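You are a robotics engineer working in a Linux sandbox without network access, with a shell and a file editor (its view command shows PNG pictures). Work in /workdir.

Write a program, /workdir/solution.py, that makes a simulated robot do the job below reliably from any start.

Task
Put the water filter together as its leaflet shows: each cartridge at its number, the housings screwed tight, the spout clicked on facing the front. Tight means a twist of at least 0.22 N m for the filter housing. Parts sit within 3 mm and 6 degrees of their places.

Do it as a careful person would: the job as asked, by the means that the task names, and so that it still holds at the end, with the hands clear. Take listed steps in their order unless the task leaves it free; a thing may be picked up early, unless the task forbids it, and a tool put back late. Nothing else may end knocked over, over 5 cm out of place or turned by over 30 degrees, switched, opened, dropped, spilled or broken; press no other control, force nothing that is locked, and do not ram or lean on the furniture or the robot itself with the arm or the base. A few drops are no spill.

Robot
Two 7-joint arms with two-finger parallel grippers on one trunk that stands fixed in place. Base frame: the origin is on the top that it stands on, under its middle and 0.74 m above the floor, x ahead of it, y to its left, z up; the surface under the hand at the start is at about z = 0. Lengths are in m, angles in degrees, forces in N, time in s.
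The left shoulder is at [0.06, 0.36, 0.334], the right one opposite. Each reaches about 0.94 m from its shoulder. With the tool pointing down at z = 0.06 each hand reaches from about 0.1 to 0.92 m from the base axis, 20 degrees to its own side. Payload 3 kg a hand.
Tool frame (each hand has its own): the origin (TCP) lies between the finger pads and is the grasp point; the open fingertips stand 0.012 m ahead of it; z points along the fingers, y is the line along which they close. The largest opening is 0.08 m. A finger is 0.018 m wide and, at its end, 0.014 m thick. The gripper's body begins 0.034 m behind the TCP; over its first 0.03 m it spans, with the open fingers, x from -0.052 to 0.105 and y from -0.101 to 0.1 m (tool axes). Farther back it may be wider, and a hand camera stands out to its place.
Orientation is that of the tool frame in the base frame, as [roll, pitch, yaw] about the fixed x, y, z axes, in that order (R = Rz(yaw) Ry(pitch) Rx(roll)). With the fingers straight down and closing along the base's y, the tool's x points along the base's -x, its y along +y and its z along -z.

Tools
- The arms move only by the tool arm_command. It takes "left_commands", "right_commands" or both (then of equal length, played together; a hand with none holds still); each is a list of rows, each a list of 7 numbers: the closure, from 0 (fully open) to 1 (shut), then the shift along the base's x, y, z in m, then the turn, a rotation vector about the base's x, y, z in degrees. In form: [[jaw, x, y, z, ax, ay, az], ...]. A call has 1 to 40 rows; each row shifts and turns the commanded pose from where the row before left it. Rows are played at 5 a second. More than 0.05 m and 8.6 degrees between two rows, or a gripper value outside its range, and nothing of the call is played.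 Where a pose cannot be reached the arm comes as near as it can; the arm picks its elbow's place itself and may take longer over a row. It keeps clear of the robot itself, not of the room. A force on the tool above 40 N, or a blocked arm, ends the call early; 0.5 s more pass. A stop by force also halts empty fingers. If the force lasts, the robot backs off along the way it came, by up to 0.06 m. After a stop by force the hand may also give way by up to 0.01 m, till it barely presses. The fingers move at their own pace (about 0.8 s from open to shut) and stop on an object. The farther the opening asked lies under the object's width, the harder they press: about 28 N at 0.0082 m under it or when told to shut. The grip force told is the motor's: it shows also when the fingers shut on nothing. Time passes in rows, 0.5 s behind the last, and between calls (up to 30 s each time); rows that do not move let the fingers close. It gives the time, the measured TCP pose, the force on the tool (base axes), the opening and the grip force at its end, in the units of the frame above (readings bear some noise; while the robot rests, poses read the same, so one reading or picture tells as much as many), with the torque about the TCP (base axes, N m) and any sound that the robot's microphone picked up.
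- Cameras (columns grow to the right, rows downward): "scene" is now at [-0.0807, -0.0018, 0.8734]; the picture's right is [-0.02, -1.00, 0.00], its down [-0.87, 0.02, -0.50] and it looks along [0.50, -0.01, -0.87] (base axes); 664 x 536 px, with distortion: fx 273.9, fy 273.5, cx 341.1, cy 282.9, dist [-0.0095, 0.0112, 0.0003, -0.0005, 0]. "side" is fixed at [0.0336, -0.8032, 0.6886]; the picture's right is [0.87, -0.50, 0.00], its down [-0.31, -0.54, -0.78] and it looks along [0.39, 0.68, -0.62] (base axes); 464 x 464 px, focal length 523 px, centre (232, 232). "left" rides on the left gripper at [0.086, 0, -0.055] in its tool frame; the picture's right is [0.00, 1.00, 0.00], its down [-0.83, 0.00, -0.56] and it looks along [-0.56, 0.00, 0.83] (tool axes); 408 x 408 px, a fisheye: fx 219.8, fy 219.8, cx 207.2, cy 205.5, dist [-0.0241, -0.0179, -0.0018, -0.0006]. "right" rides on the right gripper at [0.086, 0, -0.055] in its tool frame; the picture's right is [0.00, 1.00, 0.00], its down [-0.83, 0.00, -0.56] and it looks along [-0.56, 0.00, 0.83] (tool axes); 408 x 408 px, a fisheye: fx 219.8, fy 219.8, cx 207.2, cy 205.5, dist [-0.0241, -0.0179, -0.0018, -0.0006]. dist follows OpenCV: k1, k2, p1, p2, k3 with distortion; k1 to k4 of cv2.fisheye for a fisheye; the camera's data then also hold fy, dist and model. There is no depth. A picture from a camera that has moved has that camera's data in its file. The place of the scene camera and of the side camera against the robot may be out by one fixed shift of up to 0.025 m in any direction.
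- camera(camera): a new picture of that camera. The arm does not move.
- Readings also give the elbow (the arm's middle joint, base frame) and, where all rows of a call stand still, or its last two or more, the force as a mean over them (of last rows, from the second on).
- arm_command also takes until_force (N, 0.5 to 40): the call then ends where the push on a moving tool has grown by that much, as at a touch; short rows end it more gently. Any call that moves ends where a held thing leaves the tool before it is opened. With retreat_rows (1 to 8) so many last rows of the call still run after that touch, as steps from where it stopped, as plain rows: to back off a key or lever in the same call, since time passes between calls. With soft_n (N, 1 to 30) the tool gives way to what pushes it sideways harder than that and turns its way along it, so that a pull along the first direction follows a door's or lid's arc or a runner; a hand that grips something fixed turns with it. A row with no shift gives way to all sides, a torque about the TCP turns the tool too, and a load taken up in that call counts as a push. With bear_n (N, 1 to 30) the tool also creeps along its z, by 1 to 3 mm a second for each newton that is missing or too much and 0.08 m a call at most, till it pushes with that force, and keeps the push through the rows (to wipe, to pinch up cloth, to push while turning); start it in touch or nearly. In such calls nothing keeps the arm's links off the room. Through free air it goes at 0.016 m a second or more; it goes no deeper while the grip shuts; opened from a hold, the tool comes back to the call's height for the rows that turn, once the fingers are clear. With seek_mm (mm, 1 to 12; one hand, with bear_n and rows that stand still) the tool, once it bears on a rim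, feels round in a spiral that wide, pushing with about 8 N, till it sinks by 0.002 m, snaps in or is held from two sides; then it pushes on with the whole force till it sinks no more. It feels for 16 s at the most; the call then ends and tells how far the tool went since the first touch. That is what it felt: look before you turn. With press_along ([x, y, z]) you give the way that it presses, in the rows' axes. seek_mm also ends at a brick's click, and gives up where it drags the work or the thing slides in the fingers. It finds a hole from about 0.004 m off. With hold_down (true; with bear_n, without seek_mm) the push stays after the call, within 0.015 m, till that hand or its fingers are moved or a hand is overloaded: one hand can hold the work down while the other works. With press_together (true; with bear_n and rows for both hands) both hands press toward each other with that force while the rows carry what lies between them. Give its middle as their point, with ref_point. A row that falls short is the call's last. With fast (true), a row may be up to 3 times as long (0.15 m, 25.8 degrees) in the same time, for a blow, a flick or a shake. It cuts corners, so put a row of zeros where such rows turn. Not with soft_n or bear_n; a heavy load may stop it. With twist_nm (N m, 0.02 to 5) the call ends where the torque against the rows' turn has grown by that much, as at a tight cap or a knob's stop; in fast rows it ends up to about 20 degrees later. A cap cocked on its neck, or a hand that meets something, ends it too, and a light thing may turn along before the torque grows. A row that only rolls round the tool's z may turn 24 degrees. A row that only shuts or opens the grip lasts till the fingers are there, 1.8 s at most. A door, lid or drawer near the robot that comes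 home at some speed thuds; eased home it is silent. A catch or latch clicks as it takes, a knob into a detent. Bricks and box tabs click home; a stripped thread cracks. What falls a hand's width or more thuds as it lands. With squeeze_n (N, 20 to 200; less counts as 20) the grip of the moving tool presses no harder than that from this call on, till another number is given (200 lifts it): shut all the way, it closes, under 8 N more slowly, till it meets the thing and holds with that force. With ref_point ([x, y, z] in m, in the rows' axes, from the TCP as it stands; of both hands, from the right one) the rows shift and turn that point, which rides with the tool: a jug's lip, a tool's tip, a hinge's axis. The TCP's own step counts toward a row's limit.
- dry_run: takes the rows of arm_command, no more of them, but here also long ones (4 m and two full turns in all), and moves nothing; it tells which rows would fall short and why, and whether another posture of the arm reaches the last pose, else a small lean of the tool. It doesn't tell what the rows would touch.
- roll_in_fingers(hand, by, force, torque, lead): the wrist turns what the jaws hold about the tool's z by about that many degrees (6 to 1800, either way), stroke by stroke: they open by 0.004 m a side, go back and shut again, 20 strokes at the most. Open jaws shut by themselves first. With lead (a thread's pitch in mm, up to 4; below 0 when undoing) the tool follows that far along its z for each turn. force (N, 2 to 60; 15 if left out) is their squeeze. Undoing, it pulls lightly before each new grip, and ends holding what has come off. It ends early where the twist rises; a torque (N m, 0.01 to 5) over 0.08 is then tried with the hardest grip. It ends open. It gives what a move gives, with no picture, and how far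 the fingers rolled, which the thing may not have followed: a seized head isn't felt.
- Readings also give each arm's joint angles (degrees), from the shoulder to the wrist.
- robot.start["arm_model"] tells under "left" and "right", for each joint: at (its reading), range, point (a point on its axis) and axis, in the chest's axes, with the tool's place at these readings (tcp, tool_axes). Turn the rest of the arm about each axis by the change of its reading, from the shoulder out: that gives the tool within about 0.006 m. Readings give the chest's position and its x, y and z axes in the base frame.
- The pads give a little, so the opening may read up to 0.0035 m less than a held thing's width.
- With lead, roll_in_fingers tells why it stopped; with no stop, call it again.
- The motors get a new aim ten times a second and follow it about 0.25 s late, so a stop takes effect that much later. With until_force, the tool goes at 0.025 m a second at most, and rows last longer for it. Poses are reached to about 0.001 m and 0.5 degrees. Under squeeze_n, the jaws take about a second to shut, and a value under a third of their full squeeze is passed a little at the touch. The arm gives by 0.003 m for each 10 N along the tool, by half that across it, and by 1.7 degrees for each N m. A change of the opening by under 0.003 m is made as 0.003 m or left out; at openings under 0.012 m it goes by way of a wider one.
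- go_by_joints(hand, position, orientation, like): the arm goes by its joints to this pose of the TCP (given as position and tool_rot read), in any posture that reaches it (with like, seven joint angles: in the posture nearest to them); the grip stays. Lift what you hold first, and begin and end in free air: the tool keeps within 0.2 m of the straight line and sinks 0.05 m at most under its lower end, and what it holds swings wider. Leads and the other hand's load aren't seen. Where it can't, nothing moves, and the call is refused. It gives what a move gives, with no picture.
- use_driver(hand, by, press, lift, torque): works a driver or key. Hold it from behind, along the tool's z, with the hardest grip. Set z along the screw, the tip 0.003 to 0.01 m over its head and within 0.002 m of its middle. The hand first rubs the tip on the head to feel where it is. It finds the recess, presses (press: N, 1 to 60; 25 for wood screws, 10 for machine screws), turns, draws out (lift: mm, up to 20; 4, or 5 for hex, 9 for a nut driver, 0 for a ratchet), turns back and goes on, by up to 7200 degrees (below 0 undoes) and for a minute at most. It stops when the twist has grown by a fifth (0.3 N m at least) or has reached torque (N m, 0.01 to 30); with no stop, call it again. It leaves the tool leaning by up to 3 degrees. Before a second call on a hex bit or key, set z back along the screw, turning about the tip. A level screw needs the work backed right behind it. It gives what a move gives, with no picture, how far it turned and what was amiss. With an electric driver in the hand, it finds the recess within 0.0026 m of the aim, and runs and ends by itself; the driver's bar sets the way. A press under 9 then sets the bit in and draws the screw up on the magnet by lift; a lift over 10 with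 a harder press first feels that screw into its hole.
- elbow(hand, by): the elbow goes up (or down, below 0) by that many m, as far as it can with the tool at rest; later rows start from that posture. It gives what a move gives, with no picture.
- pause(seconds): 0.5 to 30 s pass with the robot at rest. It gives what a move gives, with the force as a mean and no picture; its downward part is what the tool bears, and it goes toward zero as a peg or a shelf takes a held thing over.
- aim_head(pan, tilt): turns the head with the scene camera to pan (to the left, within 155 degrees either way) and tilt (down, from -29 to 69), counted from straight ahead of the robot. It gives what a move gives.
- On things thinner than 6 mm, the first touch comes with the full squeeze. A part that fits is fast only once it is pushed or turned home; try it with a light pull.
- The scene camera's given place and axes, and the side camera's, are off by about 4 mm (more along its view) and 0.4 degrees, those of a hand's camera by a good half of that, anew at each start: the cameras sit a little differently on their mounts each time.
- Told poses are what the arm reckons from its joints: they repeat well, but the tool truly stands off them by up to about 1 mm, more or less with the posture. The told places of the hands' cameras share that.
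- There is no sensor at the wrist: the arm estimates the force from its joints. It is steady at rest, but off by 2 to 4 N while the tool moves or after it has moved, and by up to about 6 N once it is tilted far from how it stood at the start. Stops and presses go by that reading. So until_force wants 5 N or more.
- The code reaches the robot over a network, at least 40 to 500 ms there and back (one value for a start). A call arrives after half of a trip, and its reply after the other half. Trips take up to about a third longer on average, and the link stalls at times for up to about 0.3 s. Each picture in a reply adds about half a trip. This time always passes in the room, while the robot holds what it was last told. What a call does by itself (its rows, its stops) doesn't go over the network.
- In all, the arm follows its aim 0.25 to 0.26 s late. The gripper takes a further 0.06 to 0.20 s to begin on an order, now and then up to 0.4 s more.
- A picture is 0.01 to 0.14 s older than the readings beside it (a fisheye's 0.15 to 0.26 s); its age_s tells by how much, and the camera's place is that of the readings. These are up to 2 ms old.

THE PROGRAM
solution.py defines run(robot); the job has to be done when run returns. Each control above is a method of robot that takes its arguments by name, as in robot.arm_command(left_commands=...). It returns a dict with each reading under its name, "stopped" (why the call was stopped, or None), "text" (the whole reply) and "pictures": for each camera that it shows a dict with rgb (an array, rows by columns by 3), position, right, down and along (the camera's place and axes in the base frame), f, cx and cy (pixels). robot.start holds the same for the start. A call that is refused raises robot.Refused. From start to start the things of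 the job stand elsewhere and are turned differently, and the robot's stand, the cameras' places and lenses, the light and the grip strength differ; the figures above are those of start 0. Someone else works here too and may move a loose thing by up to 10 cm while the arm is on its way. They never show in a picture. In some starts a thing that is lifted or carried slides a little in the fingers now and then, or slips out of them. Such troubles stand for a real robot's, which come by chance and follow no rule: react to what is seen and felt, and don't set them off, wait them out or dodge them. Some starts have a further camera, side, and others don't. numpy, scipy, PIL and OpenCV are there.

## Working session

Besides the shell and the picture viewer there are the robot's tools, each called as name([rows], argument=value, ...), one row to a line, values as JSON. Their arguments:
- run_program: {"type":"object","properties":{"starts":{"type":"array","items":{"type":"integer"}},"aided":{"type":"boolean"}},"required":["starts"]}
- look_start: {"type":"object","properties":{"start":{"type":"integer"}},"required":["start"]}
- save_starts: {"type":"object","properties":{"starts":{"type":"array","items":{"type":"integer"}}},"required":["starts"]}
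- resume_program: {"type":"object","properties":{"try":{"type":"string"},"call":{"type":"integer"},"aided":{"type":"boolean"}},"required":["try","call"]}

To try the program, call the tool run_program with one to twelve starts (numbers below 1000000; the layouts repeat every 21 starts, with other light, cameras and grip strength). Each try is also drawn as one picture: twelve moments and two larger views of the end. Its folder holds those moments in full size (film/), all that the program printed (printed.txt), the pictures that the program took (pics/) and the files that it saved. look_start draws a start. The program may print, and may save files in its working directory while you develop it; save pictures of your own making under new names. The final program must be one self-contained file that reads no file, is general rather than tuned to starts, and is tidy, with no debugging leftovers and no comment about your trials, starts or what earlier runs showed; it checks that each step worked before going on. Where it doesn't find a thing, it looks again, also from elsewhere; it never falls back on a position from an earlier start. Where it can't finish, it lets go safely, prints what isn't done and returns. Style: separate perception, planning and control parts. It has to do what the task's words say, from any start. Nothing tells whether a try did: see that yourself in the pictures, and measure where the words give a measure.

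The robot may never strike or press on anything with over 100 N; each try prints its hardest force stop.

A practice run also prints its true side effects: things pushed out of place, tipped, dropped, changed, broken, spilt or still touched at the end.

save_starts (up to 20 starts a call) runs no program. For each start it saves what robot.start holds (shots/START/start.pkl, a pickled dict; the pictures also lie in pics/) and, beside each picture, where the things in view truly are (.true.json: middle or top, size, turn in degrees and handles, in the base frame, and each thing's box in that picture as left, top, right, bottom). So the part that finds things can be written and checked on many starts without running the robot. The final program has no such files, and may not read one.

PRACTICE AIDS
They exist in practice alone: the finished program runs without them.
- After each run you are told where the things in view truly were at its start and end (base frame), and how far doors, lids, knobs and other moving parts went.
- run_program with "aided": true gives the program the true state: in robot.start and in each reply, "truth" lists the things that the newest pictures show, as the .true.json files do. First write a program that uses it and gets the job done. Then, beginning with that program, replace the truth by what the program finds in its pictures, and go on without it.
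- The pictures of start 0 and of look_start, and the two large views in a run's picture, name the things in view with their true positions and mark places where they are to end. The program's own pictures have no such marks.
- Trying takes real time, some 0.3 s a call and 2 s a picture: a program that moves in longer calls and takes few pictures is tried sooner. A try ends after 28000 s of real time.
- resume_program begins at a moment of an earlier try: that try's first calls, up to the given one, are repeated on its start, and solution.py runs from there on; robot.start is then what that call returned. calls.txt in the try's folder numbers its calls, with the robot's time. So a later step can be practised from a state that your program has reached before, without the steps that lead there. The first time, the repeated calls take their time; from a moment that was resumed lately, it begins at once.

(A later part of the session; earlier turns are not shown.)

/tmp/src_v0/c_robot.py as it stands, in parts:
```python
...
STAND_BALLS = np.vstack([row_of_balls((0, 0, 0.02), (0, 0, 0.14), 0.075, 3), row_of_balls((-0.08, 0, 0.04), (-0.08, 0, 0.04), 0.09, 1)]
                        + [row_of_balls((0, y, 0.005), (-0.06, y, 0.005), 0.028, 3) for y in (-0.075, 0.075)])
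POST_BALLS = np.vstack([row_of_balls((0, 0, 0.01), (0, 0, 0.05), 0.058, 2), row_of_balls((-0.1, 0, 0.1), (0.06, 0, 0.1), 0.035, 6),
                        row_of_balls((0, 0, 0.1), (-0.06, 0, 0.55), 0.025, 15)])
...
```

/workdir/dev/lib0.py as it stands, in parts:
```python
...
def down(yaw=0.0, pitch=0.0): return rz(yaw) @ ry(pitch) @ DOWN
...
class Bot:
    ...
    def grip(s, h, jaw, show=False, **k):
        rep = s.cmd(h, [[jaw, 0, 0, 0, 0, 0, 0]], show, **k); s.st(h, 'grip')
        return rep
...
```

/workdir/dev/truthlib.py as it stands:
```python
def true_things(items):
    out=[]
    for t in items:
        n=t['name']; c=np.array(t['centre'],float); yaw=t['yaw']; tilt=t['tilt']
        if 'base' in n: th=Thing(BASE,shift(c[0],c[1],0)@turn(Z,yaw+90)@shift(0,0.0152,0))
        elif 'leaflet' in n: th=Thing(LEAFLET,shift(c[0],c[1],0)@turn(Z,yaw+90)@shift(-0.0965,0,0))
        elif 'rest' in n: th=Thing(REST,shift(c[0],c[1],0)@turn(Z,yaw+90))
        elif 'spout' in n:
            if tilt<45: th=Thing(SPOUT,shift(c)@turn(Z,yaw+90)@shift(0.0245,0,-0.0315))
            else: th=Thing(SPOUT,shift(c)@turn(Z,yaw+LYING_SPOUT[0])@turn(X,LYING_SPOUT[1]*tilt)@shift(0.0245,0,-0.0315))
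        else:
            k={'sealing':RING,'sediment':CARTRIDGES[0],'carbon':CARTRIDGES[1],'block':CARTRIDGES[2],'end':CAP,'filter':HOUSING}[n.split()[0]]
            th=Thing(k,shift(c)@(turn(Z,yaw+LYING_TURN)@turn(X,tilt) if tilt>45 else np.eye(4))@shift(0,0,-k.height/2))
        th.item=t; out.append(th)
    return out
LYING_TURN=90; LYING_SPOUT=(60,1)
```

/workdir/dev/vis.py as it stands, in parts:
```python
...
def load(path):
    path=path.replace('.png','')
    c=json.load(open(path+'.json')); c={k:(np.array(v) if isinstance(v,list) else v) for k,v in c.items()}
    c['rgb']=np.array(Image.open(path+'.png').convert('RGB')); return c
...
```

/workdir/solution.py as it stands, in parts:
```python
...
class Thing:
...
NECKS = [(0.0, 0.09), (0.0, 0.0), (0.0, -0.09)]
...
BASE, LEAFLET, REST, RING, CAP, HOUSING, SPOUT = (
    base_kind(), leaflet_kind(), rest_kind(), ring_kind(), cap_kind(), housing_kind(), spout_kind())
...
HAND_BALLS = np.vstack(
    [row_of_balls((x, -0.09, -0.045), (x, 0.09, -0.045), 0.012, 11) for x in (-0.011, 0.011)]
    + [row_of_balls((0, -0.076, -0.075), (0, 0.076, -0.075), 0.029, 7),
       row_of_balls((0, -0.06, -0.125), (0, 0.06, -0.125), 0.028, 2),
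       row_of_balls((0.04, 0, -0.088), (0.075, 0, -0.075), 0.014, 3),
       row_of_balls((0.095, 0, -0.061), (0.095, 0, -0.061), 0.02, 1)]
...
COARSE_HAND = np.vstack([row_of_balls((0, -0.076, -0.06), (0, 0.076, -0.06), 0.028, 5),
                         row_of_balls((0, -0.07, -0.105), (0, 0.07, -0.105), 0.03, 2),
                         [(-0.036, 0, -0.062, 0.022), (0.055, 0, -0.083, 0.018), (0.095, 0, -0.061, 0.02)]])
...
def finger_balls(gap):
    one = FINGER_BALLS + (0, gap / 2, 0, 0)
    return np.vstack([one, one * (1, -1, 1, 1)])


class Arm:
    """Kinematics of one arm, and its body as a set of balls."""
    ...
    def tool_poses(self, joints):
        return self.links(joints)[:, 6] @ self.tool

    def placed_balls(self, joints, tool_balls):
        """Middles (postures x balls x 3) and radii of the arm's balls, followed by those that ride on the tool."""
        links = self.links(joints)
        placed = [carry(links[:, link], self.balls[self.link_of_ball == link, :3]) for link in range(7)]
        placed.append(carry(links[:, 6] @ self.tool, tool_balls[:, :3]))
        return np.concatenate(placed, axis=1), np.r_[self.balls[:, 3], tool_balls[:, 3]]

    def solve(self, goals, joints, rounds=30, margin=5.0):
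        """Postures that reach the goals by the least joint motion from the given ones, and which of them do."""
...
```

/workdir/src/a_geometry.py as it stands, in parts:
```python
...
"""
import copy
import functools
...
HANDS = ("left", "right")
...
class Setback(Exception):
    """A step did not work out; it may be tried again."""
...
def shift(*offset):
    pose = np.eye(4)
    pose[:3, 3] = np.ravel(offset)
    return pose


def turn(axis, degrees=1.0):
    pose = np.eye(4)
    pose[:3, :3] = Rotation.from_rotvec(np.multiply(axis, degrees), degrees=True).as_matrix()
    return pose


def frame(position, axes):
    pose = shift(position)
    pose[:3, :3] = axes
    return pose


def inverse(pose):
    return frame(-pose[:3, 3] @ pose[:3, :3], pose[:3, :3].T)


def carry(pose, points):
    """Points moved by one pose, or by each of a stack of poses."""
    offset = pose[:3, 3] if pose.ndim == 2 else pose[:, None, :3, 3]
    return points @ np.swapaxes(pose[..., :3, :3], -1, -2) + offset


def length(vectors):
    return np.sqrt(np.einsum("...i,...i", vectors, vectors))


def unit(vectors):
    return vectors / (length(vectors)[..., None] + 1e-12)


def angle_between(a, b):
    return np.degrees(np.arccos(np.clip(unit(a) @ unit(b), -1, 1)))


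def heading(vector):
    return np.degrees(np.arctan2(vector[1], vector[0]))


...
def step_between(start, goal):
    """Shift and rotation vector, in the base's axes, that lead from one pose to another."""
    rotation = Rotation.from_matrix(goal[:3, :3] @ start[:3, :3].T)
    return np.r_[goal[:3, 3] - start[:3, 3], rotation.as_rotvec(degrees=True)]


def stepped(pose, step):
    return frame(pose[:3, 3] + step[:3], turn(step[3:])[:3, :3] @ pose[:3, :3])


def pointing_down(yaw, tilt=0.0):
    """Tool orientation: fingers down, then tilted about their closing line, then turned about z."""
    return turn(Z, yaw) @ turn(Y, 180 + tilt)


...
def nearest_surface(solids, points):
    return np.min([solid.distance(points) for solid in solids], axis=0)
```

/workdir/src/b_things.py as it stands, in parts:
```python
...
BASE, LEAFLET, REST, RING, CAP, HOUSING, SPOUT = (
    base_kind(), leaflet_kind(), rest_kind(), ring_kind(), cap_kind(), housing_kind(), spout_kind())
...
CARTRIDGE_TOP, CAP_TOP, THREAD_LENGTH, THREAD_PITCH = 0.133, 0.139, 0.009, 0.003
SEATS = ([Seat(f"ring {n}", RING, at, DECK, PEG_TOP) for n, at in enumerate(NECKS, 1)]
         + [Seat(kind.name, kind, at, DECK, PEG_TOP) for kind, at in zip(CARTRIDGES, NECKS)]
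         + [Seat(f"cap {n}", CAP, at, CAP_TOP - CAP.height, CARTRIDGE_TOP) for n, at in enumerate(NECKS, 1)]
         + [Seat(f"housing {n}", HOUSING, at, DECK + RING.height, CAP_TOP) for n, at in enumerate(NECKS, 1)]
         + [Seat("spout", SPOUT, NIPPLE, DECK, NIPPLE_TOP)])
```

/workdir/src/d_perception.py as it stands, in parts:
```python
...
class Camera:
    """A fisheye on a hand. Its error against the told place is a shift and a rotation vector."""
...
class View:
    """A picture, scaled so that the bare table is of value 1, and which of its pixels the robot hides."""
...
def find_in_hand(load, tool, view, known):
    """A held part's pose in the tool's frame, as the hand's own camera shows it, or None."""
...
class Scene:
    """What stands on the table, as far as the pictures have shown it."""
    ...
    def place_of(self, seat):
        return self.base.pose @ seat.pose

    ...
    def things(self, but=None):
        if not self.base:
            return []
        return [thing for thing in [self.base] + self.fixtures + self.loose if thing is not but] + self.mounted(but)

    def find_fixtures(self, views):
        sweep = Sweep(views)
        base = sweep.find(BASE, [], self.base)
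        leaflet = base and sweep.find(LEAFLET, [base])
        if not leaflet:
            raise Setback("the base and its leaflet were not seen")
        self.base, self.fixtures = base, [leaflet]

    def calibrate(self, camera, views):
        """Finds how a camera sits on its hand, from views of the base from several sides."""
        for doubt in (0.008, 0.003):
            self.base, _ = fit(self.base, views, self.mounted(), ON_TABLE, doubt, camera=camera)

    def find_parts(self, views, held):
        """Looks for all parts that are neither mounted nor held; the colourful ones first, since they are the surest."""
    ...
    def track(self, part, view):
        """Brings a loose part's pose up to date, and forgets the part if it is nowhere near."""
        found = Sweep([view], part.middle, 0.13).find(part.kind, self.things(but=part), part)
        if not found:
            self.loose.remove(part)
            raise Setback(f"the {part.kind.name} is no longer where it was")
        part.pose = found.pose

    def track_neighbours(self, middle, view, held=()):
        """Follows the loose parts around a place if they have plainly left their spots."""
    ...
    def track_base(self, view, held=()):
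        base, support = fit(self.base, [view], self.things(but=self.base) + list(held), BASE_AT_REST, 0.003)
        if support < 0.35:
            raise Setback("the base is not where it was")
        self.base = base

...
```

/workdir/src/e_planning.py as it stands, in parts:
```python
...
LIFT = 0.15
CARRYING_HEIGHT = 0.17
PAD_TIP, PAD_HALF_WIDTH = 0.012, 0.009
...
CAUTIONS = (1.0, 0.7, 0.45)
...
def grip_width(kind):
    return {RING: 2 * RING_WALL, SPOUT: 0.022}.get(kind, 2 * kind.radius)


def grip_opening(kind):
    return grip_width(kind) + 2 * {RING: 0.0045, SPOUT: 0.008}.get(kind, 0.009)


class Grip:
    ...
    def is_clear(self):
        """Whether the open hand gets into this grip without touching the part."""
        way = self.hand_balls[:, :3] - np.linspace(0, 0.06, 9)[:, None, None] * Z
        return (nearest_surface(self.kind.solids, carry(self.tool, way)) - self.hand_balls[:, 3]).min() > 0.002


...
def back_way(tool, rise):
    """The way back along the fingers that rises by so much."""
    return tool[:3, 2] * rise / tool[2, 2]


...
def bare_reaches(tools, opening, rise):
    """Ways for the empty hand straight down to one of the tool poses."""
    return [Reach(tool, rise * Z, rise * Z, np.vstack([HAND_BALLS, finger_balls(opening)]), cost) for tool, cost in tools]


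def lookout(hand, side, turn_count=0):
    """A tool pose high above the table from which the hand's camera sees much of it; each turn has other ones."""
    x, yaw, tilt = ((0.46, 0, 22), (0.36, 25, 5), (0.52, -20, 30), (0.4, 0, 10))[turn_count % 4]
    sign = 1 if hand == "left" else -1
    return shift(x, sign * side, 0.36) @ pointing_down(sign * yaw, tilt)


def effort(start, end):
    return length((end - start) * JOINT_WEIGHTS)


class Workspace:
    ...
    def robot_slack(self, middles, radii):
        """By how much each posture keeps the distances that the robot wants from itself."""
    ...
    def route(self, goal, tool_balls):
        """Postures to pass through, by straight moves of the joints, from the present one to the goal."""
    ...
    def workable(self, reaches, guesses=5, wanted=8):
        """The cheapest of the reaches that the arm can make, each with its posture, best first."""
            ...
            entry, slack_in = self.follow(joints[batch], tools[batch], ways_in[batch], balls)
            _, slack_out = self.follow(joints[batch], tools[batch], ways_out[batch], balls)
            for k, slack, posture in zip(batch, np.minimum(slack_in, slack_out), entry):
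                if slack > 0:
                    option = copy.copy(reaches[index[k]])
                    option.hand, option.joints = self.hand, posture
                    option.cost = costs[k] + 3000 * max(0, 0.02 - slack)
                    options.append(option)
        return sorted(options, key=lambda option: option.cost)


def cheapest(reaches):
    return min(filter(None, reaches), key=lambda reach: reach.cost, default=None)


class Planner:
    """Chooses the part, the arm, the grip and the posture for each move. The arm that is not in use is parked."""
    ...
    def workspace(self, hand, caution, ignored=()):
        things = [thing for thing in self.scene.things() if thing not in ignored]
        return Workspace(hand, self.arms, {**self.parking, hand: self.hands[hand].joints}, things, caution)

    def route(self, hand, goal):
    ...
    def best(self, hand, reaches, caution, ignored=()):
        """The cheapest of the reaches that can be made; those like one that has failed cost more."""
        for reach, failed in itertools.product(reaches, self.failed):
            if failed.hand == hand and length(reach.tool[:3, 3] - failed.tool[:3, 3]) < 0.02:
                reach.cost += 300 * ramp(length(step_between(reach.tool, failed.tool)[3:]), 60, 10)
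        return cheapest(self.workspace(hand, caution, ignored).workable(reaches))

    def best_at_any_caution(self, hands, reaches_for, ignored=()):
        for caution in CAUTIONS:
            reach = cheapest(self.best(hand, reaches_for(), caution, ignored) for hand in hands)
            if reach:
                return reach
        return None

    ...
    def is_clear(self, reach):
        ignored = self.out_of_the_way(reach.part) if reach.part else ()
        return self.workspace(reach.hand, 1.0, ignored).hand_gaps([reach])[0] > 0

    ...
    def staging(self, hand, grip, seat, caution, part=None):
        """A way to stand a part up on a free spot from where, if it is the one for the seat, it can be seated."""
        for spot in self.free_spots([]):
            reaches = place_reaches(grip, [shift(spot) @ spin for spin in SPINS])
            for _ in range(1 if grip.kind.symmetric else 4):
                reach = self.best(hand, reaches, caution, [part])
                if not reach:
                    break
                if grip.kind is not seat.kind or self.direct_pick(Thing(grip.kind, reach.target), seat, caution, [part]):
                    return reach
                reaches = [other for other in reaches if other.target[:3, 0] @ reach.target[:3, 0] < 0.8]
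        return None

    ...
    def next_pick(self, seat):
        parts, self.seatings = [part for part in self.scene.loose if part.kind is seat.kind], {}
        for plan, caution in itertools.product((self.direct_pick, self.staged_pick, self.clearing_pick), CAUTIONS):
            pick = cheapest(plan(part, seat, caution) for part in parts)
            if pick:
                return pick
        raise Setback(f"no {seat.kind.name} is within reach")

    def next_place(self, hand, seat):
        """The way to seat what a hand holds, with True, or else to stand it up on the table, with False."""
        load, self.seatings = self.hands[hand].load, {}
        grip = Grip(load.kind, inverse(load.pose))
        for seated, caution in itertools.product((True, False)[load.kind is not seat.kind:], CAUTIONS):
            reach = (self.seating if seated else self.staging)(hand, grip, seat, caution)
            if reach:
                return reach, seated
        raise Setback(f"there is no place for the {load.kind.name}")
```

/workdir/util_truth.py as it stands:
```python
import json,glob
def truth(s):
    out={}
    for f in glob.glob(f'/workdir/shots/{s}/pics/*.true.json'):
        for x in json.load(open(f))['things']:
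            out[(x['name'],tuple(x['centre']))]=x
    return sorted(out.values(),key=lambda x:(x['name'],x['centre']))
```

```bash
cd /workdir && cat > src/f_control.py <<'EOF'
# ======================================================================================
# Control
# ======================================================================================

FULL_OPENING = 0.08
ROW_TURN, ROW_ROLL, MOST_ROWS = 8.0, 20.0, 40
BRISK, STEADY, CREEP = 0.025, 0.012, 0.002
LONGEST_HOP = 75.0
SQUEEZE, RING_SQUEEZE = 40, 20


class Link:
    """Passes calls on to the robot and keeps its latest readings."""

    def __init__(self, robot):
        self.robot, self.reading = robot, robot.start

    def call(self, control, **arguments):
        try:
            reply = getattr(self.robot, control)(**arguments)
        except self.robot.Refused as refusal:
            raise Setback(f"{control} was refused: {refusal}") from refusal
        if "left_position" in reply:
            self.reading = reply
        return reply


class Hand:
    """One arm with its gripper: the readings and the elementary moves. `load` is what it holds, in the tool's frame."""

    def __init__(self, name, link):
        self.name, self.link, self.arm = name, link, Arm(name, link.reading)
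        self.closure = float(np.clip(1 - self.gap / FULL_OPENING, 0, 1))
        self.load = None

    def read(self, quantity):
        return np.array(self.link.reading[f"{self.name}_{quantity}"])

    @property
    def pose(self):
        return frame(self.read("position"), Rotation.from_euler("xyz", self.read("tool_rot"), degrees=True).as_matrix())

    @property
    def joints(self):
        return self.read("joint angles")

    @property
    def gap(self):
        return float(self.read("finger_gap"))

    @property
    def carried(self):
        return Thing(self.load.kind, self.pose @ self.load.pose)

    def grips(self, kind):
        return 0.5 * grip_width(kind) < self.gap < grip_width(kind) + 0.004

    def body(self):
        """Balls that cover the arm as it stands."""
        middles, radii = self.arm.placed_balls(self.joints, np.zeros((0, 4)))
        gripper = np.vstack([HAND_BALLS, finger_balls(self.gap)])
        return np.vstack([np.c_[middles[0], radii], np.c_[carry(self.pose, gripper[:, :3]), gripper[:, 3]],
                          STAND_BALLS + (*self.arm.shoulder[:2], 0, 0)])

    def rows(self, steps):
        return {f"{self.name}_commands": [[self.closure, *map(float, step)] for step in steps]}

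    def play(self, steps, **options):
        """Plays the steps and tells why they were stopped, if they were."""
        for first in range(0, len(steps), MOST_ROWS):
            reply = self.link.call("arm_command", **self.rows(steps[first:first + MOST_ROWS]), **options)
            if reply["stopped"]:
                return reply["stopped"]
        return None

    def steps_to(self, goal, pace):
        step = step_between(self.pose, goal)
        count = int(max(length(step[:3]) / pace, length(step[3:]) / ROW_TURN)) + 1
        return [step / count] * count

    def can_reach(self, *goals):
        """Whether the robot itself finds the straight ways through these poses open."""
        steps = [step_between(start, goal) for start, goal in zip((self.pose,) + goals, goals)]
        return "every row is in reach" in self.link.call("dry_run", **self.rows(steps))["text"]

    def glide(self, goal, pace=STEADY, **options):
        """A straight move through free air."""
        stop = self.play(self.steps_to(goal, pace), **options)
        if stop:
            raise Setback(f"the {self.name} hand was stopped: {stop}")
        if length(self.pose[:3, 3] - goal[:3, 3]) > 0.012:
            raise Setback(f"the {self.name} hand fell short")

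    def settle(self, goal, point=np.zeros(3), tolerance=0.0005):
        """Corrects what is left after a move, until a point of the tool's frame is where it should be."""
        for _ in range(4):
            step = step_between(self.pose, goal)
            if length(carry(goal, point) - carry(self.pose, point)) < tolerance and length(step[3:]) < 0.6:
                return
            self.play(self.steps_to(stepped(self.pose, 0.8 * step), 2 * CREEP))

    def feel_down(self, depth, force, pace=CREEP):
        """Creeps down and tells whether the push rose to that force."""
        return bool(self.play(self.steps_to(shift(0, 0, -depth) @ self.pose, pace), until_force=force))

    def roll(self, degrees, sink=0.0, pace=ROW_ROLL, **options):
        """Turns the tool about its own z and tells why that was stopped, if it was."""
        count = int(abs(degrees) / pace) + 1
        return self.play([np.r_[-sink * Z, degrees * self.pose[:3, 2]] / count] * count, **options)

    def wait(self, rows=1, **options):
        return self.play([np.zeros(6)] * rows, **options)

    def open_to(self, opening):
        self.closure, self.load = float(np.clip(1 - opening / FULL_OPENING, 0, 1)), None
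        if abs(self.gap - opening) > 0.001:
            self.wait()

    def clamp(self, squeeze):
        self.closure = 1.0
        self.wait(squeeze_n=squeeze)

    def hop(self, joints, splits=2):
        """A straight move of the joints, in shorter parts where it is long or the robot refuses it."""
        if effort(self.joints, joints) <= LONGEST_HOP:
            goal = self.arm.tool_poses(joints)[0]
            try:
                reply = self.link.call("go_by_joints", hand=self.name, position=goal[:3, 3].tolist(), like=joints.tolist(),
                                       orientation=Rotation.from_matrix(goal[:3, :3]).as_euler("xyz", degrees=True).tolist())
            except Setback:
                if not splits:
                    raise
                splits -= 1
            else:
                if reply["stopped"]:
                    raise Setback(f"the {self.name} arm was stopped: {reply['stopped']}")
                return
        self.hop((self.joints + joints) / 2, splits)
        self.hop(joints, splits)

    def withdraw(self):
        """Rises clear of the table: straight up with a load, else back along the fingers."""
        if self.load:
            way = (CARRYING_HEIGHT - self.carried.pose[2, 3]) * Z
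        else:
            way = back_way(self.pose, max(LIFT + PAD_TIP - self.pose[2, 3], 0.07 * (self.pose[2, 3] < 0.16)))
        if way[2] > 0.01:
            self.glide(shift(way) @ self.pose, BRISK)

    def tool_for(self, target):
        """The tool pose that brings the load to the target; a round load keeps its spin."""
        if self.load.kind.symmetric:
            axis = self.carried.pose[:3, 2]
            upright = turn(unit(np.cross(axis, Z)), angle_between(axis, Z)) @ self.carried.pose
            target = frame(target[:3, 3], upright[:3, :3])
        return target @ inverse(self.load.pose)


class Crew:
    """Both hands at the table: looking, travelling, picking up and putting down."""

    def __init__(self, robot):
        self.link = Link(robot)
        self.hands = {name: Hand(name, self.link) for name in HANDS}
        self.cameras = {name: Camera(robot.start["pictures"][name]) for name in HANDS}
        self.scene = Scene()
        self.planner = Planner(self.scene, self.hands)
        self.calibrated, self.surveys = set(), 0
        self.hand, self.reach = self.hands["left"], None

    def held(self):
        return [hand.carried for hand in self.hands.values() if hand.load]

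    def look(self):
        picture = self.link.call("camera", camera=self.hand.name)["pictures"][self.hand.name]
        body = np.vstack([hand.body() for hand in self.hands.values()] + [POST_BALLS])
        return View(picture, self.cameras[self.hand.name], body, self.scene.things() + self.held())

    def move_arm(self, name, joints):
        hand = self.hands[name]
        if effort(hand.joints, joints) > 3:
            for posture in self.planner.route(name, joints):
                hand.hop(posture)

    def park(self, name):
        if effort(self.hands[name].joints, self.planner.parking[name]) > 15:
            self.move_arm(name, self.planner.parking[name])

    def travel(self, name, joints):
        """Makes that hand the one at work, with the other out of its way, and brings it to a posture."""
        self.park(HANDS[name == "left"])
        self.hand = self.hands[name]
        self.move_arm(name, joints)

    def begin(self, reach):
        """Goes to the start of a reach and makes sure that the arm can go on from there."""
        if not reach:
            raise Setback("there is no way for a hand to get there")
        self.reach = reach
        self.travel(reach.hand, reach.joints)
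        if not self.hand.can_reach(reach.tool):
            raise Setback(f"the {reach.hand} arm cannot make its reach")

    def view_from(self, name, tool):
        """Views from a tool pose: one, or none if the arm cannot get there."""
        reach = self.planner.best(name, bare_reaches([(tool, 0)], FULL_OPENING, 0.01), CAUTIONS[1])
        if not reach:
            return []
        self.travel(name, reach.joints)
        return [self.look()]

    def survey(self):
        """Looks over the whole table, from other places each time."""
        self.surveys += 1
        views = []
        for side, name in (0.42, "right"), (0.42, "left"), (0.13, "left"), (0.13, "right"):
            views += self.view_from(name, lookout(name, side, self.surveys - 1))
            if side < 0.2 and name not in self.calibrated:
                self.scene.find_fixtures(views)
                for at, yaw in zip(NECKS, (-70, 0, 70)):
                    views += self.view_from(name, self.scene.base.pose @ shift(*at, 0.19) @ pointing_down(yaw))
                self.scene.calibrate(self.cameras[name], [view for view in views if view.camera is self.cameras[name]])
                self.calibrated.add(name)
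        self.scene.find_parts(views, [thing.kind for thing in self.held()])

    def follow_part(self, reach):
        """Looks at the part ahead of the hand and corrects the reach for it."""
        view, part, before = self.look(), reach.part, reach.part.pose
        self.scene.track(part, view)
        self.scene.track_neighbours(part.middle, view)
        step = step_between(reach.tool, part.pose @ inverse(before) @ reach.tool)
        if length(step[:3]) > 0.015 or length(step[3:]) > 15:
            self.reach = None
            raise Setback(f"the {part.kind.name} has moved")
        reach.tool = stepped(reach.tool, step)
        if not self.planner.is_clear(reach):
            raise Setback(f"there is no room around the {part.kind.name}")

    def pick_up(self, reach):
        hand, part = self.hands[reach.hand], reach.part
        hand.open_to(grip_opening(part.kind))
        self.begin(reach)
        self.follow_part(reach)
        hand.glide(shift(back_way(reach.tool, 0.04)) @ reach.tool)
        self.follow_part(reach)
        if part.kind is RING:
            self.straddle_wall(reach.tool)
        else:
            hand.glide(reach.tool, 0.005, until_force=9)
            hand.settle(reach.tool, tolerance=0.001)
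        in_hand = inverse(hand.pose) @ part.pose
        hand.clamp(RING_SQUEEZE if part.kind is RING else SQUEEZE)
        if not hand.grips(part.kind):
            hand.open_to(grip_opening(part.kind))
            raise Setback(f"the fingers missed the {part.kind.name}")
        self.scene.loose.remove(part)
        hand.load = Thing(part.kind, shift(0, (inverse(reach.grip.tool) - in_hand)[1] @ (*part.kind.middle, 1), 0) @ in_hand)
        hand.glide(shift(reach.way_out) @ hand.pose, 0.016)
        self.check_load(self.look())

    def straddle_wall(self, tool):
        """Brings the fingertips down on both sides of a ring's wall, to just above what the ring lies on."""
        hand, above = self.hand, shift(0, 0, 0.007) @ tool
        hand.glide(above, 0.006)
        hand.settle(above, tolerance=0.0007)
        hand.feel_down(0.012, 5, 0.001)
        if abs(hand.pose[2, 3] - tool[2, 3]) > 0.003:
            raise Setback("the fingers did not get down beside the ring")
        hand.settle(frame((*tool[:2, 3], hand.pose[2, 3] + 0.0008), tool[:3, :3]))

    def check_load(self, view):
        """Makes sure that the part is still held, and finds how it lies in the fingers by now."""
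        hand = self.hand
        if not hand.grips(hand.load.kind):
            raise Setback(f"the {hand.load.kind.name} has left the fingers")
        hand.load = find_in_hand(hand.load, hand.pose, view, self.scene.things()) or hand.load

    def set_down(self, reach):
        """Stands the held part up on the table."""
        self.begin(reach)
        hand, view, kind = self.hand, self.look(), self.hand.load.kind
        self.check_load(view)
        self.scene.track_neighbours(reach.target[:3, 3], view, self.held())
        if nearest_surface(self.scene.things(), carry(reach.target, kind.skin)).min() < 0.005:
            raise Setback("the free spot has been taken")
        hand.glide(hand.tool_for(shift(0, 0, 0.01) @ reach.target))
        hand.feel_down(0.014, 6)
        if hand.carried.pose[2, 3] > 0.004:
            raise Setback(f"the {kind.name} did not reach the table")
        spot = shift(hand.carried.pose[:3, 3] * (1, 1, 0))
        self.scene.loose.append(Thing(kind, spot if kind.symmetric else spot @ frame(0 * Z, reach.target[:3, :3])))
        hand.open_to(grip_opening(kind))
        hand.withdraw()

    def recover(self):
        """Gets the hand at work into the clear after a setback, and tells whether it has lost its load."""
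        hand = self.hand
        if self.reach:
            self.planner.failed.append(self.reach)
        self.reach, loaded = None, bool(hand.load)
        for _ in range(2):
            if hand.load and not hand.grips(hand.load.kind):
                hand.load = None
            with contextlib.suppress(Setback):
                hand.withdraw()
        return loaded and not hand.load


EOF
cat > src/g_job.py <<'EOF'
# ======================================================================================
# The job
# ======================================================================================

ATTEMPTS = 10
PUSH = 32
TIGHT = 0.4


class Assembly:
    """Fills the seats one after the other, in the leaflet's order."""

    def __init__(self, robot):
        self.crew = Crew(robot)
        self.scene, self.planner = self.crew.scene, self.crew.planner
        self.done, self.in_doubt = [], True

    def carry_out(self):
        for hand in self.crew.hands.values():
            hand.glide(shift(0, 0, max(0.38 - hand.pose[2, 3], 0)) @ hand.pose, BRISK)
        for seat in SEATS:
            self.complete(seat)
            self.done.append(seat)

    def complete(self, seat):
        for attempt in range(1, ATTEMPTS + 1):
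            try:
                if seat not in self.scene.filled:
                    self.bring(seat)
                self.secure(seat)
                return
            except Setback as setback:
                print(f"{seat.name}: {setback}")
                lost = self.crew.recover()
                self.in_doubt |= lost or attempt % 3 == 0
        raise Setback(f"{seat.name} could not be fitted")

    def bring(self, seat):
        """Gets a part onto its seat, by way of the table where one grip does not serve or a neighbour is in the way."""
        crew = self.crew
        for _ in range(5):
            if not crew.hand.load:
                if self.in_doubt or not any(part.kind is seat.kind for part in self.scene.loose):
                    crew.survey()
                    self.in_doubt = False
                crew.pick_up(self.planner.next_pick(seat))
            reach, seated = self.planner.next_place(crew.hand.name, seat)
            if seated:
                return self.insert(seat, reach)
            crew.set_down(reach)
        raise Setback("the part could not be got into a grip that serves")

    def insert(self, seat, reach):
        crew = self.crew
        crew.begin(reach)
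        hand = crew.hand
        for clearance in (0.02, 0.0005 if seat.kind is RING else 0.004):
            view = crew.look()
            crew.check_load(view)
            self.scene.track_base(view, crew.held())
            above = hand.tool_for(shift(0, 0, seat.entry + clearance) @ self.scene.place_of(seat))
            hand.glide(above, STEADY if clearance > 0.01 else 0.005)
        hand.settle(above, hand.load.pose[:3, 3], 0.0004)
        if seat.kind is RING:
            hand.open_to(0.0095)
        else:
            self.lower(seat)
            hand.open_to(grip_opening(seat.kind))
        self.scene.filled.append(seat)
        hand.withdraw()

    def lower(self, seat):
        """Lowers the held part until it bears, feeling round where it catches on a rim, and pushes it home."""
        hand = self.crew.hand
        rest = self.scene.place_of(seat)[2, 3] + THREAD_LENGTH * (seat.kind is HOUSING)

        def height():
            return hand.carried.pose[2, 3] - rest

        for _ in range(3):
            if height() > seat.entry - 0.008:
                hand.feel_down(height() - seat.entry + 0.012, 9)
            if 0.012 < height() < seat.entry - 0.008:
                hand.feel_down(height() - 0.008, 12, 0.005)
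            if height() < 0.012 and height() < seat.entry - 0.003:
                hand.feel_down(height() + 0.003, 9)
                break
            hand.wait(5, bear_n=12, seek_mm=4, press_along=[0, 0, -1])
        if not hand.grips(seat.kind):
            raise Setback("the part has left the fingers")
        if height() > min(0.012, seat.entry - 0.003):
            raise Setback("the part does not go on")
        if seat.kind is not HOUSING:
            hand.feel_down(height() + 0.012, PUSH - 9)

    def inspect(self, seat):
        """The part on a seat, with its pose in the seat's frame."""
        crew, middle = self.crew, carry(self.scene.place_of(seat), seat.kind.middle)
        ahead = carry(inverse(crew.hand.pose), middle)
        if length(ahead[:2]) > 0.06 or not 0 < ahead[2] < 0.22:
            tools = [(shift(middle + 0.09 * Z) @ spin @ pointing_down(0), 0) for spin in SPINS]
            crew.begin(self.planner.best_at_any_caution(HANDS, lambda: bare_reaches(tools, FULL_OPENING, 0.05)))
        view = crew.look()
        self.scene.track_base(view)
        part = self.scene.inspect(seat, view)
        if not part:
            self.scene.filled.remove(seat)
            self.in_doubt = True
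            raise Setback("the part is not on its seat")
        return part

    def secure(self, seat):
        """Looks at a part that has been let go on its seat, and works on it until it is home."""
        if seat.kind is HOUSING:
            self.inspect(seat)
            self.screw(seat)
        for attempt in range(4):
            part = self.inspect(seat)
            if is_home(part):
                return
            if seat.kind is RING:
                self.smooth(seat, part, attempt)
            elif seat.kind is HOUSING:
                self.screw(seat)
            else:
                self.press(seat, part)
        self.scene.filled.remove(seat)
        self.scene.loose.append(Thing(seat.kind, self.scene.place_of(seat) @ part.pose))
        raise Setback("the part does not go home")

    def smooth(self, seat, ring, attempt):
        """Pushes a cocked ring down with a finger on either side of the neck, one of them over its raised side."""
        crew, place, wide = self.crew, self.scene.place_of(seat), 0.0455
        raised = heading(-(place @ ring.pose)[:2, 2])
        tools = [(shift(place[:3, 3] + 0.042 * Z) @ pointing_down(raised + 90 + half + off), 4 * abs(off))
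                 for half in (0, 180) for off in (0, 15, -15, 30, -30)]
        crew.begin(self.planner.best_at_any_caution(HANDS, lambda: bare_reaches(tools, wide, 0.08)))
        hand, above = crew.hand, crew.reach.tool
        hand.open_to(0.036 if attempt % 2 else wide)
        hand.glide(above)
        hand.settle(above)
        if attempt % 2:
            hand.feel_down(0.013, 6)
            hand.open_to(wide)
        for twist in (12, -24, 24, -12):
            depth = min(hand.pose[2, 3] - place[2, 3] - 0.0185, 0.007)
            if hand.roll(twist, depth, 5, until_force=14):
                break
        hand.withdraw()

    def press(self, seat, part):
        """Pushes a part home from above with the shut fingertips."""
        crew = self.crew
        top = carry(self.scene.place_of(seat) @ part.pose, (part.kind.height + 0.006) * Z)
        tools = [(shift(top) @ spin @ pointing_down(0, tilt) @ shift(0, 0, -PAD_TIP), 4 * abs(tilt))
                 for spin in SPINS for tilt in (0, 12, -12)]
        crew.begin(self.planner.best_at_any_caution(HANDS, lambda: bare_reaches(tools, 0.0, 0.07)))
        crew.hand.open_to(0.0)
        crew.hand.glide(crew.reach.tool)
        crew.hand.feel_down(0.04, 38)
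        crew.hand.withdraw()

    def screw(self, seat):
        """Screws a housing down stroke by stroke until it stops, then tightens it."""
        crew, opening = self.crew, grip_width(HOUSING) + 0.011
        grip_point = carry(self.scene.place_of(seat), (HOUSING.height - 0.01) * Z)
        reach, stroke = self.planner.screwing(grip_point, opening)
        crew.begin(reach)
        hand = crew.hand
        hand.open_to(opening)
        hand.glide(shift(0, 0, 0.035) @ reach.tool)
        hand.glide(reach.tool, 0.005, until_force=9)
        for _ in range(int(1800 / stroke)):
            hand.settle(reach.tool, tolerance=0.0008)
            hand.clamp(SQUEEZE)
            if not hand.grips(HOUSING):
                raise Setback("the fingers missed the housing")
            start = hand.joints[6]
            stopped = hand.roll(stroke, THREAD_PITCH * stroke / 360, 15, twist_nm=TIGHT)
            tight = stopped and all(hand.roll(16, pace=2, twist_nm=TIGHT) for _ in range(2))
            hand.open_to(opening)
            if tight:
                return hand.withdraw()
            hand.roll(start - hand.joints[6], hand.pose[2, 3] - reach.tool[2, 3])
        hand.withdraw()

    def finish(self):
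        """Puts down whatever is still held and clears the table of both arms."""
        crew = self.crew
        for _ in range(3):
            try:
                if crew.hand.load:
                    crew.set_down(self.planner.next_place(crew.hand.name, None)[0])
                for name in (crew.hand.name,) + HANDS:
                    crew.park(name)
                return
            except Setback as setback:
                print(f"Clearing up: {setback}")
                crew.recover()


def is_home(part):
    """Whether a part, with its pose in its seat's frame, sits as it should."""
    askew = 0 if part.kind.symmetric else abs(heading(part.pose[:2, 0]))
    return length(part.middle - part.kind.middle) < 0.002 and part.lean < 4.5 and askew < 4.5


def run(robot):
    assembly = Assembly(robot)
    try:
        assembly.carry_out()
    except Setback as setback:
        print(f"Stopped: {setback}")
    assembly.finish()
    left = [seat.name for seat in SEATS if seat not in assembly.done]
    print("Not done: " + ", ".join(left) if left else "The water filter is put together.")
EOF
sed -i 's/^import copy$/import contextlib\nimport copy/' src/a_geometry.py
python - <<'EOF'
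p='src/e_planning.py'
s=open(p).read()
s=s.replace('''        for seated, caution in itertools.product((True, False)[load.kind is not seat.kind:], CAUTIONS):
''','''        for seated, caution in itertools.product((True, False) if fits(load.kind, seat) else (False,), CAUTIONS):
''').replace("if grip.kind is not seat.kind or self.direct_pick","if not fits(grip.kind, seat) or self.direct_pick")
s=s.replace('''def cheapest(reaches):''','''def fits(kind, seat):
    return seat is not None and seat.kind is kind


def cheapest(reaches):''')
s=s.rstrip()+'''

    def screwing(self, point, opening):
        """An upright reach for a point, from which the wrist has the longest clockwise stroke, and that stroke."""
        tools = [(shift(point) @ spin @ pointing_down(0), 0) for spin in SPINS[::2]]
        for caution in CAUTIONS:
            found = []
            for hand in HANDS:
                space = self.workspace(hand, caution)
                for reach in space.workable(bare_reaches(tools, opening, 0.09), wanted=30):
                    stroke = space.free_roll(reach)
                    reach.cost += 300 * sum(failed.hand == hand for failed in self.failed[-2:])
                    found += [(reach.cost + 1e5 / stroke, reach, stroke)] if stroke > 50 else []
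            if found:
                return min(found, key=lambda option: option[0])[1:]
        raise Setback("no hand can turn the housing")


'''
s=s.replace('''def fits(kind, seat):''','''    def free_roll(self, reach):
        """How far the last joint alone can turn the tool forwards at the end of a reach, less a reserve."""
        joints = self.arm.solve(reach.tool, reach.joints)[0] + np.outer(np.arange(0, 320, 10), np.eye(7)[6])
        slack = self.robot_slack(*self.arm.placed_balls(joints, COARSE_HAND))
        return 10 * np.argmin(np.r_[(slack > 0) & (joints[:, 6] < self.arm.high[6] - 5), False]) - 45


def fits(kind, seat):''').replace("option.cost)\n\n\n    def free_roll","option.cost)\n\n    def free_roll")
open(p,'w').write(s)
EOF
cat > dev/wrap.py <<'EOF'


# ---------------------------------------------------------------- development wrapper
import pickle, time, builtins, traceback, sys
np.set_printoptions(precision=1, suppress=True, linewidth=200)
_S = dict(t=0.0, truth={}, depth=0, log=None, record=[])
def print(*a, **k):
    builtins.print('%6.1f' % _S['t'], ' ' * _S['depth'], *a, file=_S['log'], flush=True)
_NAMES = {'ring': 'sealing', 'cartridge 1': 'sediment', 'cartridge 2': 'carbon', 'cartridge 3': 'block', 'cap': 'end cap', 'housing': 'housing', 'spout': 'spout', 'base': 'base', 'rest': 'rest', 'leaflet': 'leaflet'}
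def _centre(t):
    if t.kind is SPOUT: return carry(t.pose, np.array([-0.0245, 0, 0.0315]))
    if t.kind is BASE: return carry(t.pose, np.array([0, -0.0152, 0.03]))
    return t.middle
def _vs(t):
    c = [x for x in _S['truth'] if _NAMES[t.kind.name] in x['name']]
    s = '%s at %s lean %.1f' % (t.kind.name, _centre(t) * 1e3, t.lean) + ('' if t.kind.symmetric else ' yaw %.1f' % heading(t.pose[:2, 0]))
    if not c: return s
    x = min(c, key=lambda x: length(np.array(x['centre']) - _centre(t)))
    return s + ' | err %s true tilt %s' % ((_centre(t) - x['centre']) * 1e3, x['tilt']) + ('' if t.kind.symmetric else ' yaw %s' % ((x['yaw'] + 270) % 360 - 180))
class _Recorder:
    def __init__(s, robot):
        s._r = robot; s.Refused = robot.Refused; s.start = {k: v for k, v in robot.start.items() if k != 'truth'}
        _S['truth'] = robot.start.get('truth') or []; _S['record'].append(('start', None, robot.start))
    def __getattr__(s, name):
        def call(**k):
            try: rep = getattr(s._r, name)(**k)
            except s.Refused as e:
                _S['record'].append((name, k, str(e))); print('!! refused', name, e); raise
            _S['record'].append((name, k, rep)); _S['t'] = rep.get('time_s', _S['t'])
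            if rep.get('truth'): _S['truth'] = rep['truth']
            h = k.get('hand') or k.get('camera') or ('left' if 'left_commands' in k else 'right')
            ex = {a: v for a, v in rep.items() if not a.startswith(('stop', 'left_', 'right_', 'chest', 'head', 'left j', 'right j')) and a not in ('text', 'truth', 'pictures', 'time_s', 'arm_model') and v is not None}
            if name == 'dry_run':
                if 'every row is in reach' not in rep['text']: print('!! dry', rep['text'][:300])
            elif name == 'camera': print('. #%d cam' % (len(_S['record']) - 1), h[0])
            else:
                rows = k.get(h + '_commands'); opts = {a: v for a, v in k.items() if a not in ('hand', 'position', 'like', 'orientation', h + '_commands')}
                d = '' if rows is None else '%d x %s' % (len(rows), np.sum(rows, 0)[1:] * [1e3, 1e3, 1e3, 1, 1, 1])
                print('. #%d' % (len(_S['record']) - 1), name[:3], h[0], d, opts or '', '->', np.array(rep[h + '_position']) * 1e3, np.array(rep[h + '_tool_rot']), 'F', np.array(rep[h + '_ft_force']), 'Mz', rep[h + '_moment'][2], 'gap %.1f' % (rep[h + '_finger_gap'] * 1e3), rep[h + '_grip_force'], ('STOP ' + rep['stopped'][:110]) if rep['stopped'] else '', ex or '')
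            return {a: v for a, v in rep.items() if a != 'truth'}
        return call
def _short(a):
    if isinstance(a, Seat): return a.name
    if isinstance(a, Thing): return _vs(a)
    if isinstance(a, Reach): return '<%s %s tilt %.0f yaw %.0f cost %.0f q %s>' % (a.hand, a.tool[:3, 3] * 1e3, angle_between(-a.tool[:3, 2], Z) * np.sign(a.tool[2, 0] + 1e-9), heading(-a.tool[:2, 0]), a.cost, None if a.joints is None else a.joints.round())
    if isinstance(a, tuple): return ' '.join(_short(x) for x in a)
    if isinstance(a, (str, bool, int, float, np.integer)): return str(a)
    return ''
def _trace(cls, name, after=None):
    f = getattr(cls, name)
    def g(self, *a, **k):
        t0 = time.process_time()
        if not after: print('>', name, _short(a))
        _S['depth'] += 1
        try: r = f(self, *a, **k)
        finally: _S['depth'] -= 1
        if after: print('=', name, after(self, a, r), '(%.1fs)' % (time.process_time() - t0))
        return r
    setattr(cls, name, g)
for _c, _ns in ((Assembly, 'complete insert lower secure smooth press screw finish'), (Crew, 'survey pick_up set_down recover')):
    for _n in _ns.split(): _trace(_c, _n)
for _n in ('next_pick', 'next_place', 'screwing'): _trace(Planner, _n, lambda s, a, r: _short(r))
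_trace(Scene, 'find_parts', lambda s, a, r: '\n' + '\n'.join('          ' + _vs(t) for t in [s.base] + s.fixtures + s.loose))
_trace(Scene, 'calibrate', lambda s, a, r: str(a[0].error * [1e3, 1e3, 1e3, 10, 10, 10]))
_trace(Scene, 'track', lambda s, a, r: _vs(a[0]))
_trace(Scene, 'track_base', lambda s, a, r: _vs(s.base))
_trace(Scene, 'inspect', lambda s, a, r: 'None' if r is None else 'off %s ' % ((r.middle - r.kind.middle) * 1e3) + _vs(Thing(r.kind, s.place_of(a[0]) @ r.pose)))
_trace(Crew, 'check_load', lambda s, a, r: 'in tool %s %s ' % (s.hand.load.middle * 1e3, np.degrees(s.hand.load.pose[:2, 2])) + _vs(s.hand.carried))
_run = run
def run(robot):
    _S['log'] = _S['log'] or open('log.txt', 'w')
    try: _run(_Recorder(robot))
    except BaseException: print(traceback.format_exc())
    finally:
        if _S['log'] is not sys.stdout: pickle.dump(_S['record'], open('record.pkl', 'wb'))
EOF
cat > build.sh <<'EOF'
#!/bin/bash
cd /workdir; cat src/[a-z]_*.py "$@" > solution.py; python -m py_compile solution.py && wc -l solution.py
EOF
chmod +x build.sh; ./build.sh dev/wrap.py; python -c "
import pickle
s=pickle.load(open('shots/0/start.pkl','rb')); print(s['arm_model']['left']['axis'][6], s['arm_model']['left']['tool_axes'], s['arm_model']['left']['range'])"
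```

```text
1951 solution.py
[0.0002, -0.0001, 1.0] [[-1.0, 0.0001, 0.0002], [0.0001, 1.0, 0.0001], [-0.0002, 0.0001, -1.0]] [[-164.0, 164.0], [-99.0, 99.0], [-164.0, 164.0], [6.0, 174.0], [-164.0, 164.0], [-33.0, 179.0], [-209.0, 119.0]]
```

```bash
cd /workdir && python - <<'EOF'
def sub(path, old, new, count=1):
    s=open(path).read(); assert old in s, (path, old); open(path,'w').write(s.replace(old,new,count))
sub('src/e_planning.py',"[0] + np.outer(np.arange(0, 320, 10), np.eye(7)[6])","[0] - np.outer(np.arange(0, 320, 10), np.eye(7)[6])")
sub('src/e_planning.py',"(joints[:, 6] < self.arm.high[6] - 5)","(joints[:, 6] > self.arm.low[6] + 5)")
sub('src/e_planning.py',"can turn the tool forwards","can turn the tool clockwise")
sub('src/g_job.py',"hand.roll(start - hand.joints[6], hand.pose[2, 3] - reach.tool[2, 3])","hand.roll(hand.joints[6] - start, hand.pose[2, 3] - reach.tool[2, 3])")
EOF
./build.sh dev/wrap.py; wc -l src/*
cat > dev/plan_test.py <<'EOF'
# offline check of the planner on the true layouts
import os
exec(open('/workdir/dev/offline.py').read())
class FH:
    def __init__(s,n,start): s.arm=Arm(n,start); s.load=None; s.gap=0.05; s.name=n
def sh(a): return '<%s %s tilt %.0f yaw %.0f c%.0f>' % (a.hand[0], (a.tool[:3, 3] * 1e3).round(), angle_between(-a.tool[:3, 2], Z) * np.sign(a.tool[2, 0] + 1e-9), heading(-a.tool[:2, 0]), a.cost)
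for st in sys.argv[1:]:
    start=pickle.load(open(f'/workdir/shots/{st}/start.pkl','rb')); T=true_things(truth(st))
    sc=Scene(); sc.base=[t for t in T if t.kind is BASE][0]; sc.fixtures=[t for t in T if t.kind in (LEAFLET,REST)]; sc.loose=[t for t in T if t.kind not in (BASE,LEAFLET,REST)]
    H={n:FH(n,start) for n in HANDS}; P=Planner(sc,H)
    for n in HANDS: H[n].joints=P.parking[n]
    print('== layout',st,len(sc.loose))
    for seat in SEATS:
        t0=time.time(); line=[]
        try:
            for k in range(5):
                r=P.next_pick(seat); h=H[r.hand]
                for n in HANDS:
                    if n!=r.hand: H[n].joints=P.parking[n]
                n1=len(P.route(r.hand,r.joints)); h.joints=r.joints; sc.loose.remove(r.part); h.load=Thing(r.part.kind,inverse(r.grip.tool))
                p,seated=P.next_place(r.hand,seat); n2=len(P.route(r.hand,p.joints)); h.joints=p.joints; h.load=None
                line.append('%s%s %s%d -> %s%d'%(r.part.kind.name,' LYING' if r.part.lean>45 else '',sh(r),n1,sh(p),n2))
                if seated: break
                sc.loose.append(Thing(r.part.kind,shift(p.target[:3,3]) if r.part.kind.symmetric else p.target)); line.append('STAGED')
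            sc.filled.append(seat)
            if seat.kind is HOUSING:
                r,s=P.screwing(carry(sc.place_of(seat),0.094*Z),0.063); line.append('screw %s %d'%(sh(r),s))
        except Setback as e: line.append('FAIL %s'%e); sc.filled.append(seat); [setattr(h,'load',None) for h in H.values()]
        print('  ',seat.name,'%.1fs'%(time.time()-t0),' | '.join(line),flush=True)
EOF
OPENBLAS_NUM_THREADS=1 timeout 500 python dev/plan_test.py 0 3
```

```text
1951 solution.py
  158 src/a_geometry.py
  210 src/b_things.py
  124 src/c_robot.py
  427 src/d_perception.py
  433 src/e_planning.py
  308 src/f_control.py
  216 src/g_job.py
 1876 total
== layout 0 13
   ring 1 4.2s ring <l [524. 179.  31.] tilt 0 yaw -30 c269>1 -> <l [393.  18.  77.] tilt 0 yaw -75 c175>1
   ring 2 3.3s ring <l [423. 147.  31.] tilt 0 yaw -45 c244>1 -> <l [347. -72.  76.] tilt 0 yaw -105 c187>1
   ring 3 2.6s ring <l [388. 156.  31.] tilt 0 yaw -120 c272>1 -> <l [ 393. -162.   77.] tilt 0 yaw -75 c218>1
   cartridge 1 1.9s cartridge 1 <l [363. 303.  82.] tilt 15 yaw -30 c193>1 -> <l [370.  11. 120.] tilt 15 yaw -75 c64>1
   cartridge 2 1.9s cartridge 2 <r [291. 143.  82.] tilt 0 yaw 105 c166>1 -> <r [370. -78. 120.] tilt 0 yaw 75 c63>1
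   cartridge 3 2.0s cartridge 3 <l [492. 348.  82.] tilt 0 yaw -30 c159>1 -> <l [ 370. -168.  120.] tilt 0 yaw -105 c93>1
   cap 1 3.0s cap <r [ 478. -432.   14.] tilt 0 yaw -0 c182>1 -> <r [370.  12. 140.] tilt 0 yaw 90 c93>1
   cap 2 2.6s cap <r [ 375. -506.   14.] tilt 0 yaw 30 c182>1 -> <r [370. -78. 140.] tilt 0 yaw 75 c99>1
   cap 3 2.2s cap <r [ 240. -396.   17.] tilt 38 yaw -0 c310>1 -> <r [ 373. -166.  142.] tilt 38 yaw 30 c76>1
   housing 1 4.5s housing <r [ 530. -291.   91.] tilt 0 yaw 30 c141>1 -> <r [370.  12. 134.] tilt 0 yaw 90 c59>1 | screw <l [370.  12. 137.] tilt 0 yaw 30 c199> 255
   housing 2 3.4s housing <l [ 242. -227.   91.] tilt -15 yaw -120 c249>1 -> <l [370. -77. 134.] tilt -15 yaw -120 c64>1 | screw <r [370. -78. 137.] tilt 0 yaw -60 c202> 265
   housing 3 2.0s housing LYING <r [ 385. -368.   29.] tilt -28 yaw 47 c463>1 -> <r [ 372. -170.  130.] tilt 62 yaw -45 c175>2 | screw <l [ 370. -168.  137.] tilt 0 yaw 30 c221> 265
   spout 1.2s spout <l [524. -67.  51.] tilt 25 yaw 174 c593>1 -> <l [ 368. -234.   90.] tilt 25 yaw -150 c262>1Traceback (most recent call last):
  File "/workdir/dev/plan_test.py", line 9, in <module>
    sc=Scene(); sc.base=[t for t in T if t.kind is BASE][0]; sc.fixtures=[t for t in T if t.kind in (LEAFLET,REST)]; sc.loose=[t for t in T if t.kind not in (BASE,LEAFLET,REST)]
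                        ~~~~~~~~~~~~~~~~~~~~~~~~~~~~~~~~^^^
IndexError: list index out of range
```

run_program(starts=[0], aided=true)

```text
start 0: the program ran to its end; ended at 497 s after 287 calls; force stops 0; side effects: none; picture: runs/021_start0/film.png
truly, at the start (base frame, m): sealing ring middle [0.368, 0.168, 0.021], turned -93.0 degrees; sediment cartridge middle [0.362, 0.303, 0.048], turned -61.0 degrees; end cap middle [0.375, -0.506, 0.007], turned 13.0 degrees; sealing ring middle [0.44, 0.164, 0.021], turned -93.0 degrees; carbon cartridge middle [0.291, 0.143, 0.048], turned -48.0 degrees; end cap middle [0.478, -0.432, 0.007], turned 24.0 degrees; sealing ring middle [0.512, 0.159, 0.021], turned -93.0 degrees; block cartridge middle [0.492, 0.348, 0.048], turned 77.0 degrees; end cap middle [0.236, -0.396, 0.007], turned -145.0 degrees; filter housing middle [0.242, -0.228, 0.052], turned -92.0 degrees; filter housing middle [0.409, -0.342, 0.026], turned -133.0 degrees; filter housing middle [0.53, -0.291, 0.052], turned -93.0 degrees; filter spout middle [0.506, -0.053, 0.031], turned -126.0 degrees; filter leaflet middle [0.695, -0.046, 0.133], turned -92.0 degrees; seal rest middle [0.44, 0.164, 0.009], turned -93.0 degrees; water filter base middle [0.37, -0.093, 0.03], turned -90.0 degrees
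truly, at the end (base frame, m): sealing ring middle [0.37, -0.167, 0.041], turned -62.0 degrees; sediment cartridge middle [0.37, 0.012, 0.086], turned -106.0 degrees; end cap middle [0.375, -0.506, 0.007], turned 13.0 degrees; sealing ring middle [0.37, -0.078, 0.041], turned -168.0 degrees; carbon cartridge middle [0.291, 0.143, 0.048], turned -48.0 degrees; end cap middle [0.478, -0.432, 0.007], turned 24.0 degrees; sealing ring middle [0.37, 0.013, 0.041], turned -127.0 degrees; block cartridge middle [0.492, 0.348, 0.048], turned 77.0 degrees; end cap middle [0.236, -0.396, 0.007], turned -145.0 degrees; filter housing middle [0.242, -0.228, 0.052], turned -92.0 degrees; filter housing middle [0.409, -0.342, 0.026], turned -133.0 degrees; filter housing middle [0.53, -0.291, 0.052], turned -93.0 degrees; filter spout middle [0.506, -0.053, 0.031], turned -126.0 degrees; seal rest middle [0.44, 0.164, 0.009], turned -94.0 degrees
```

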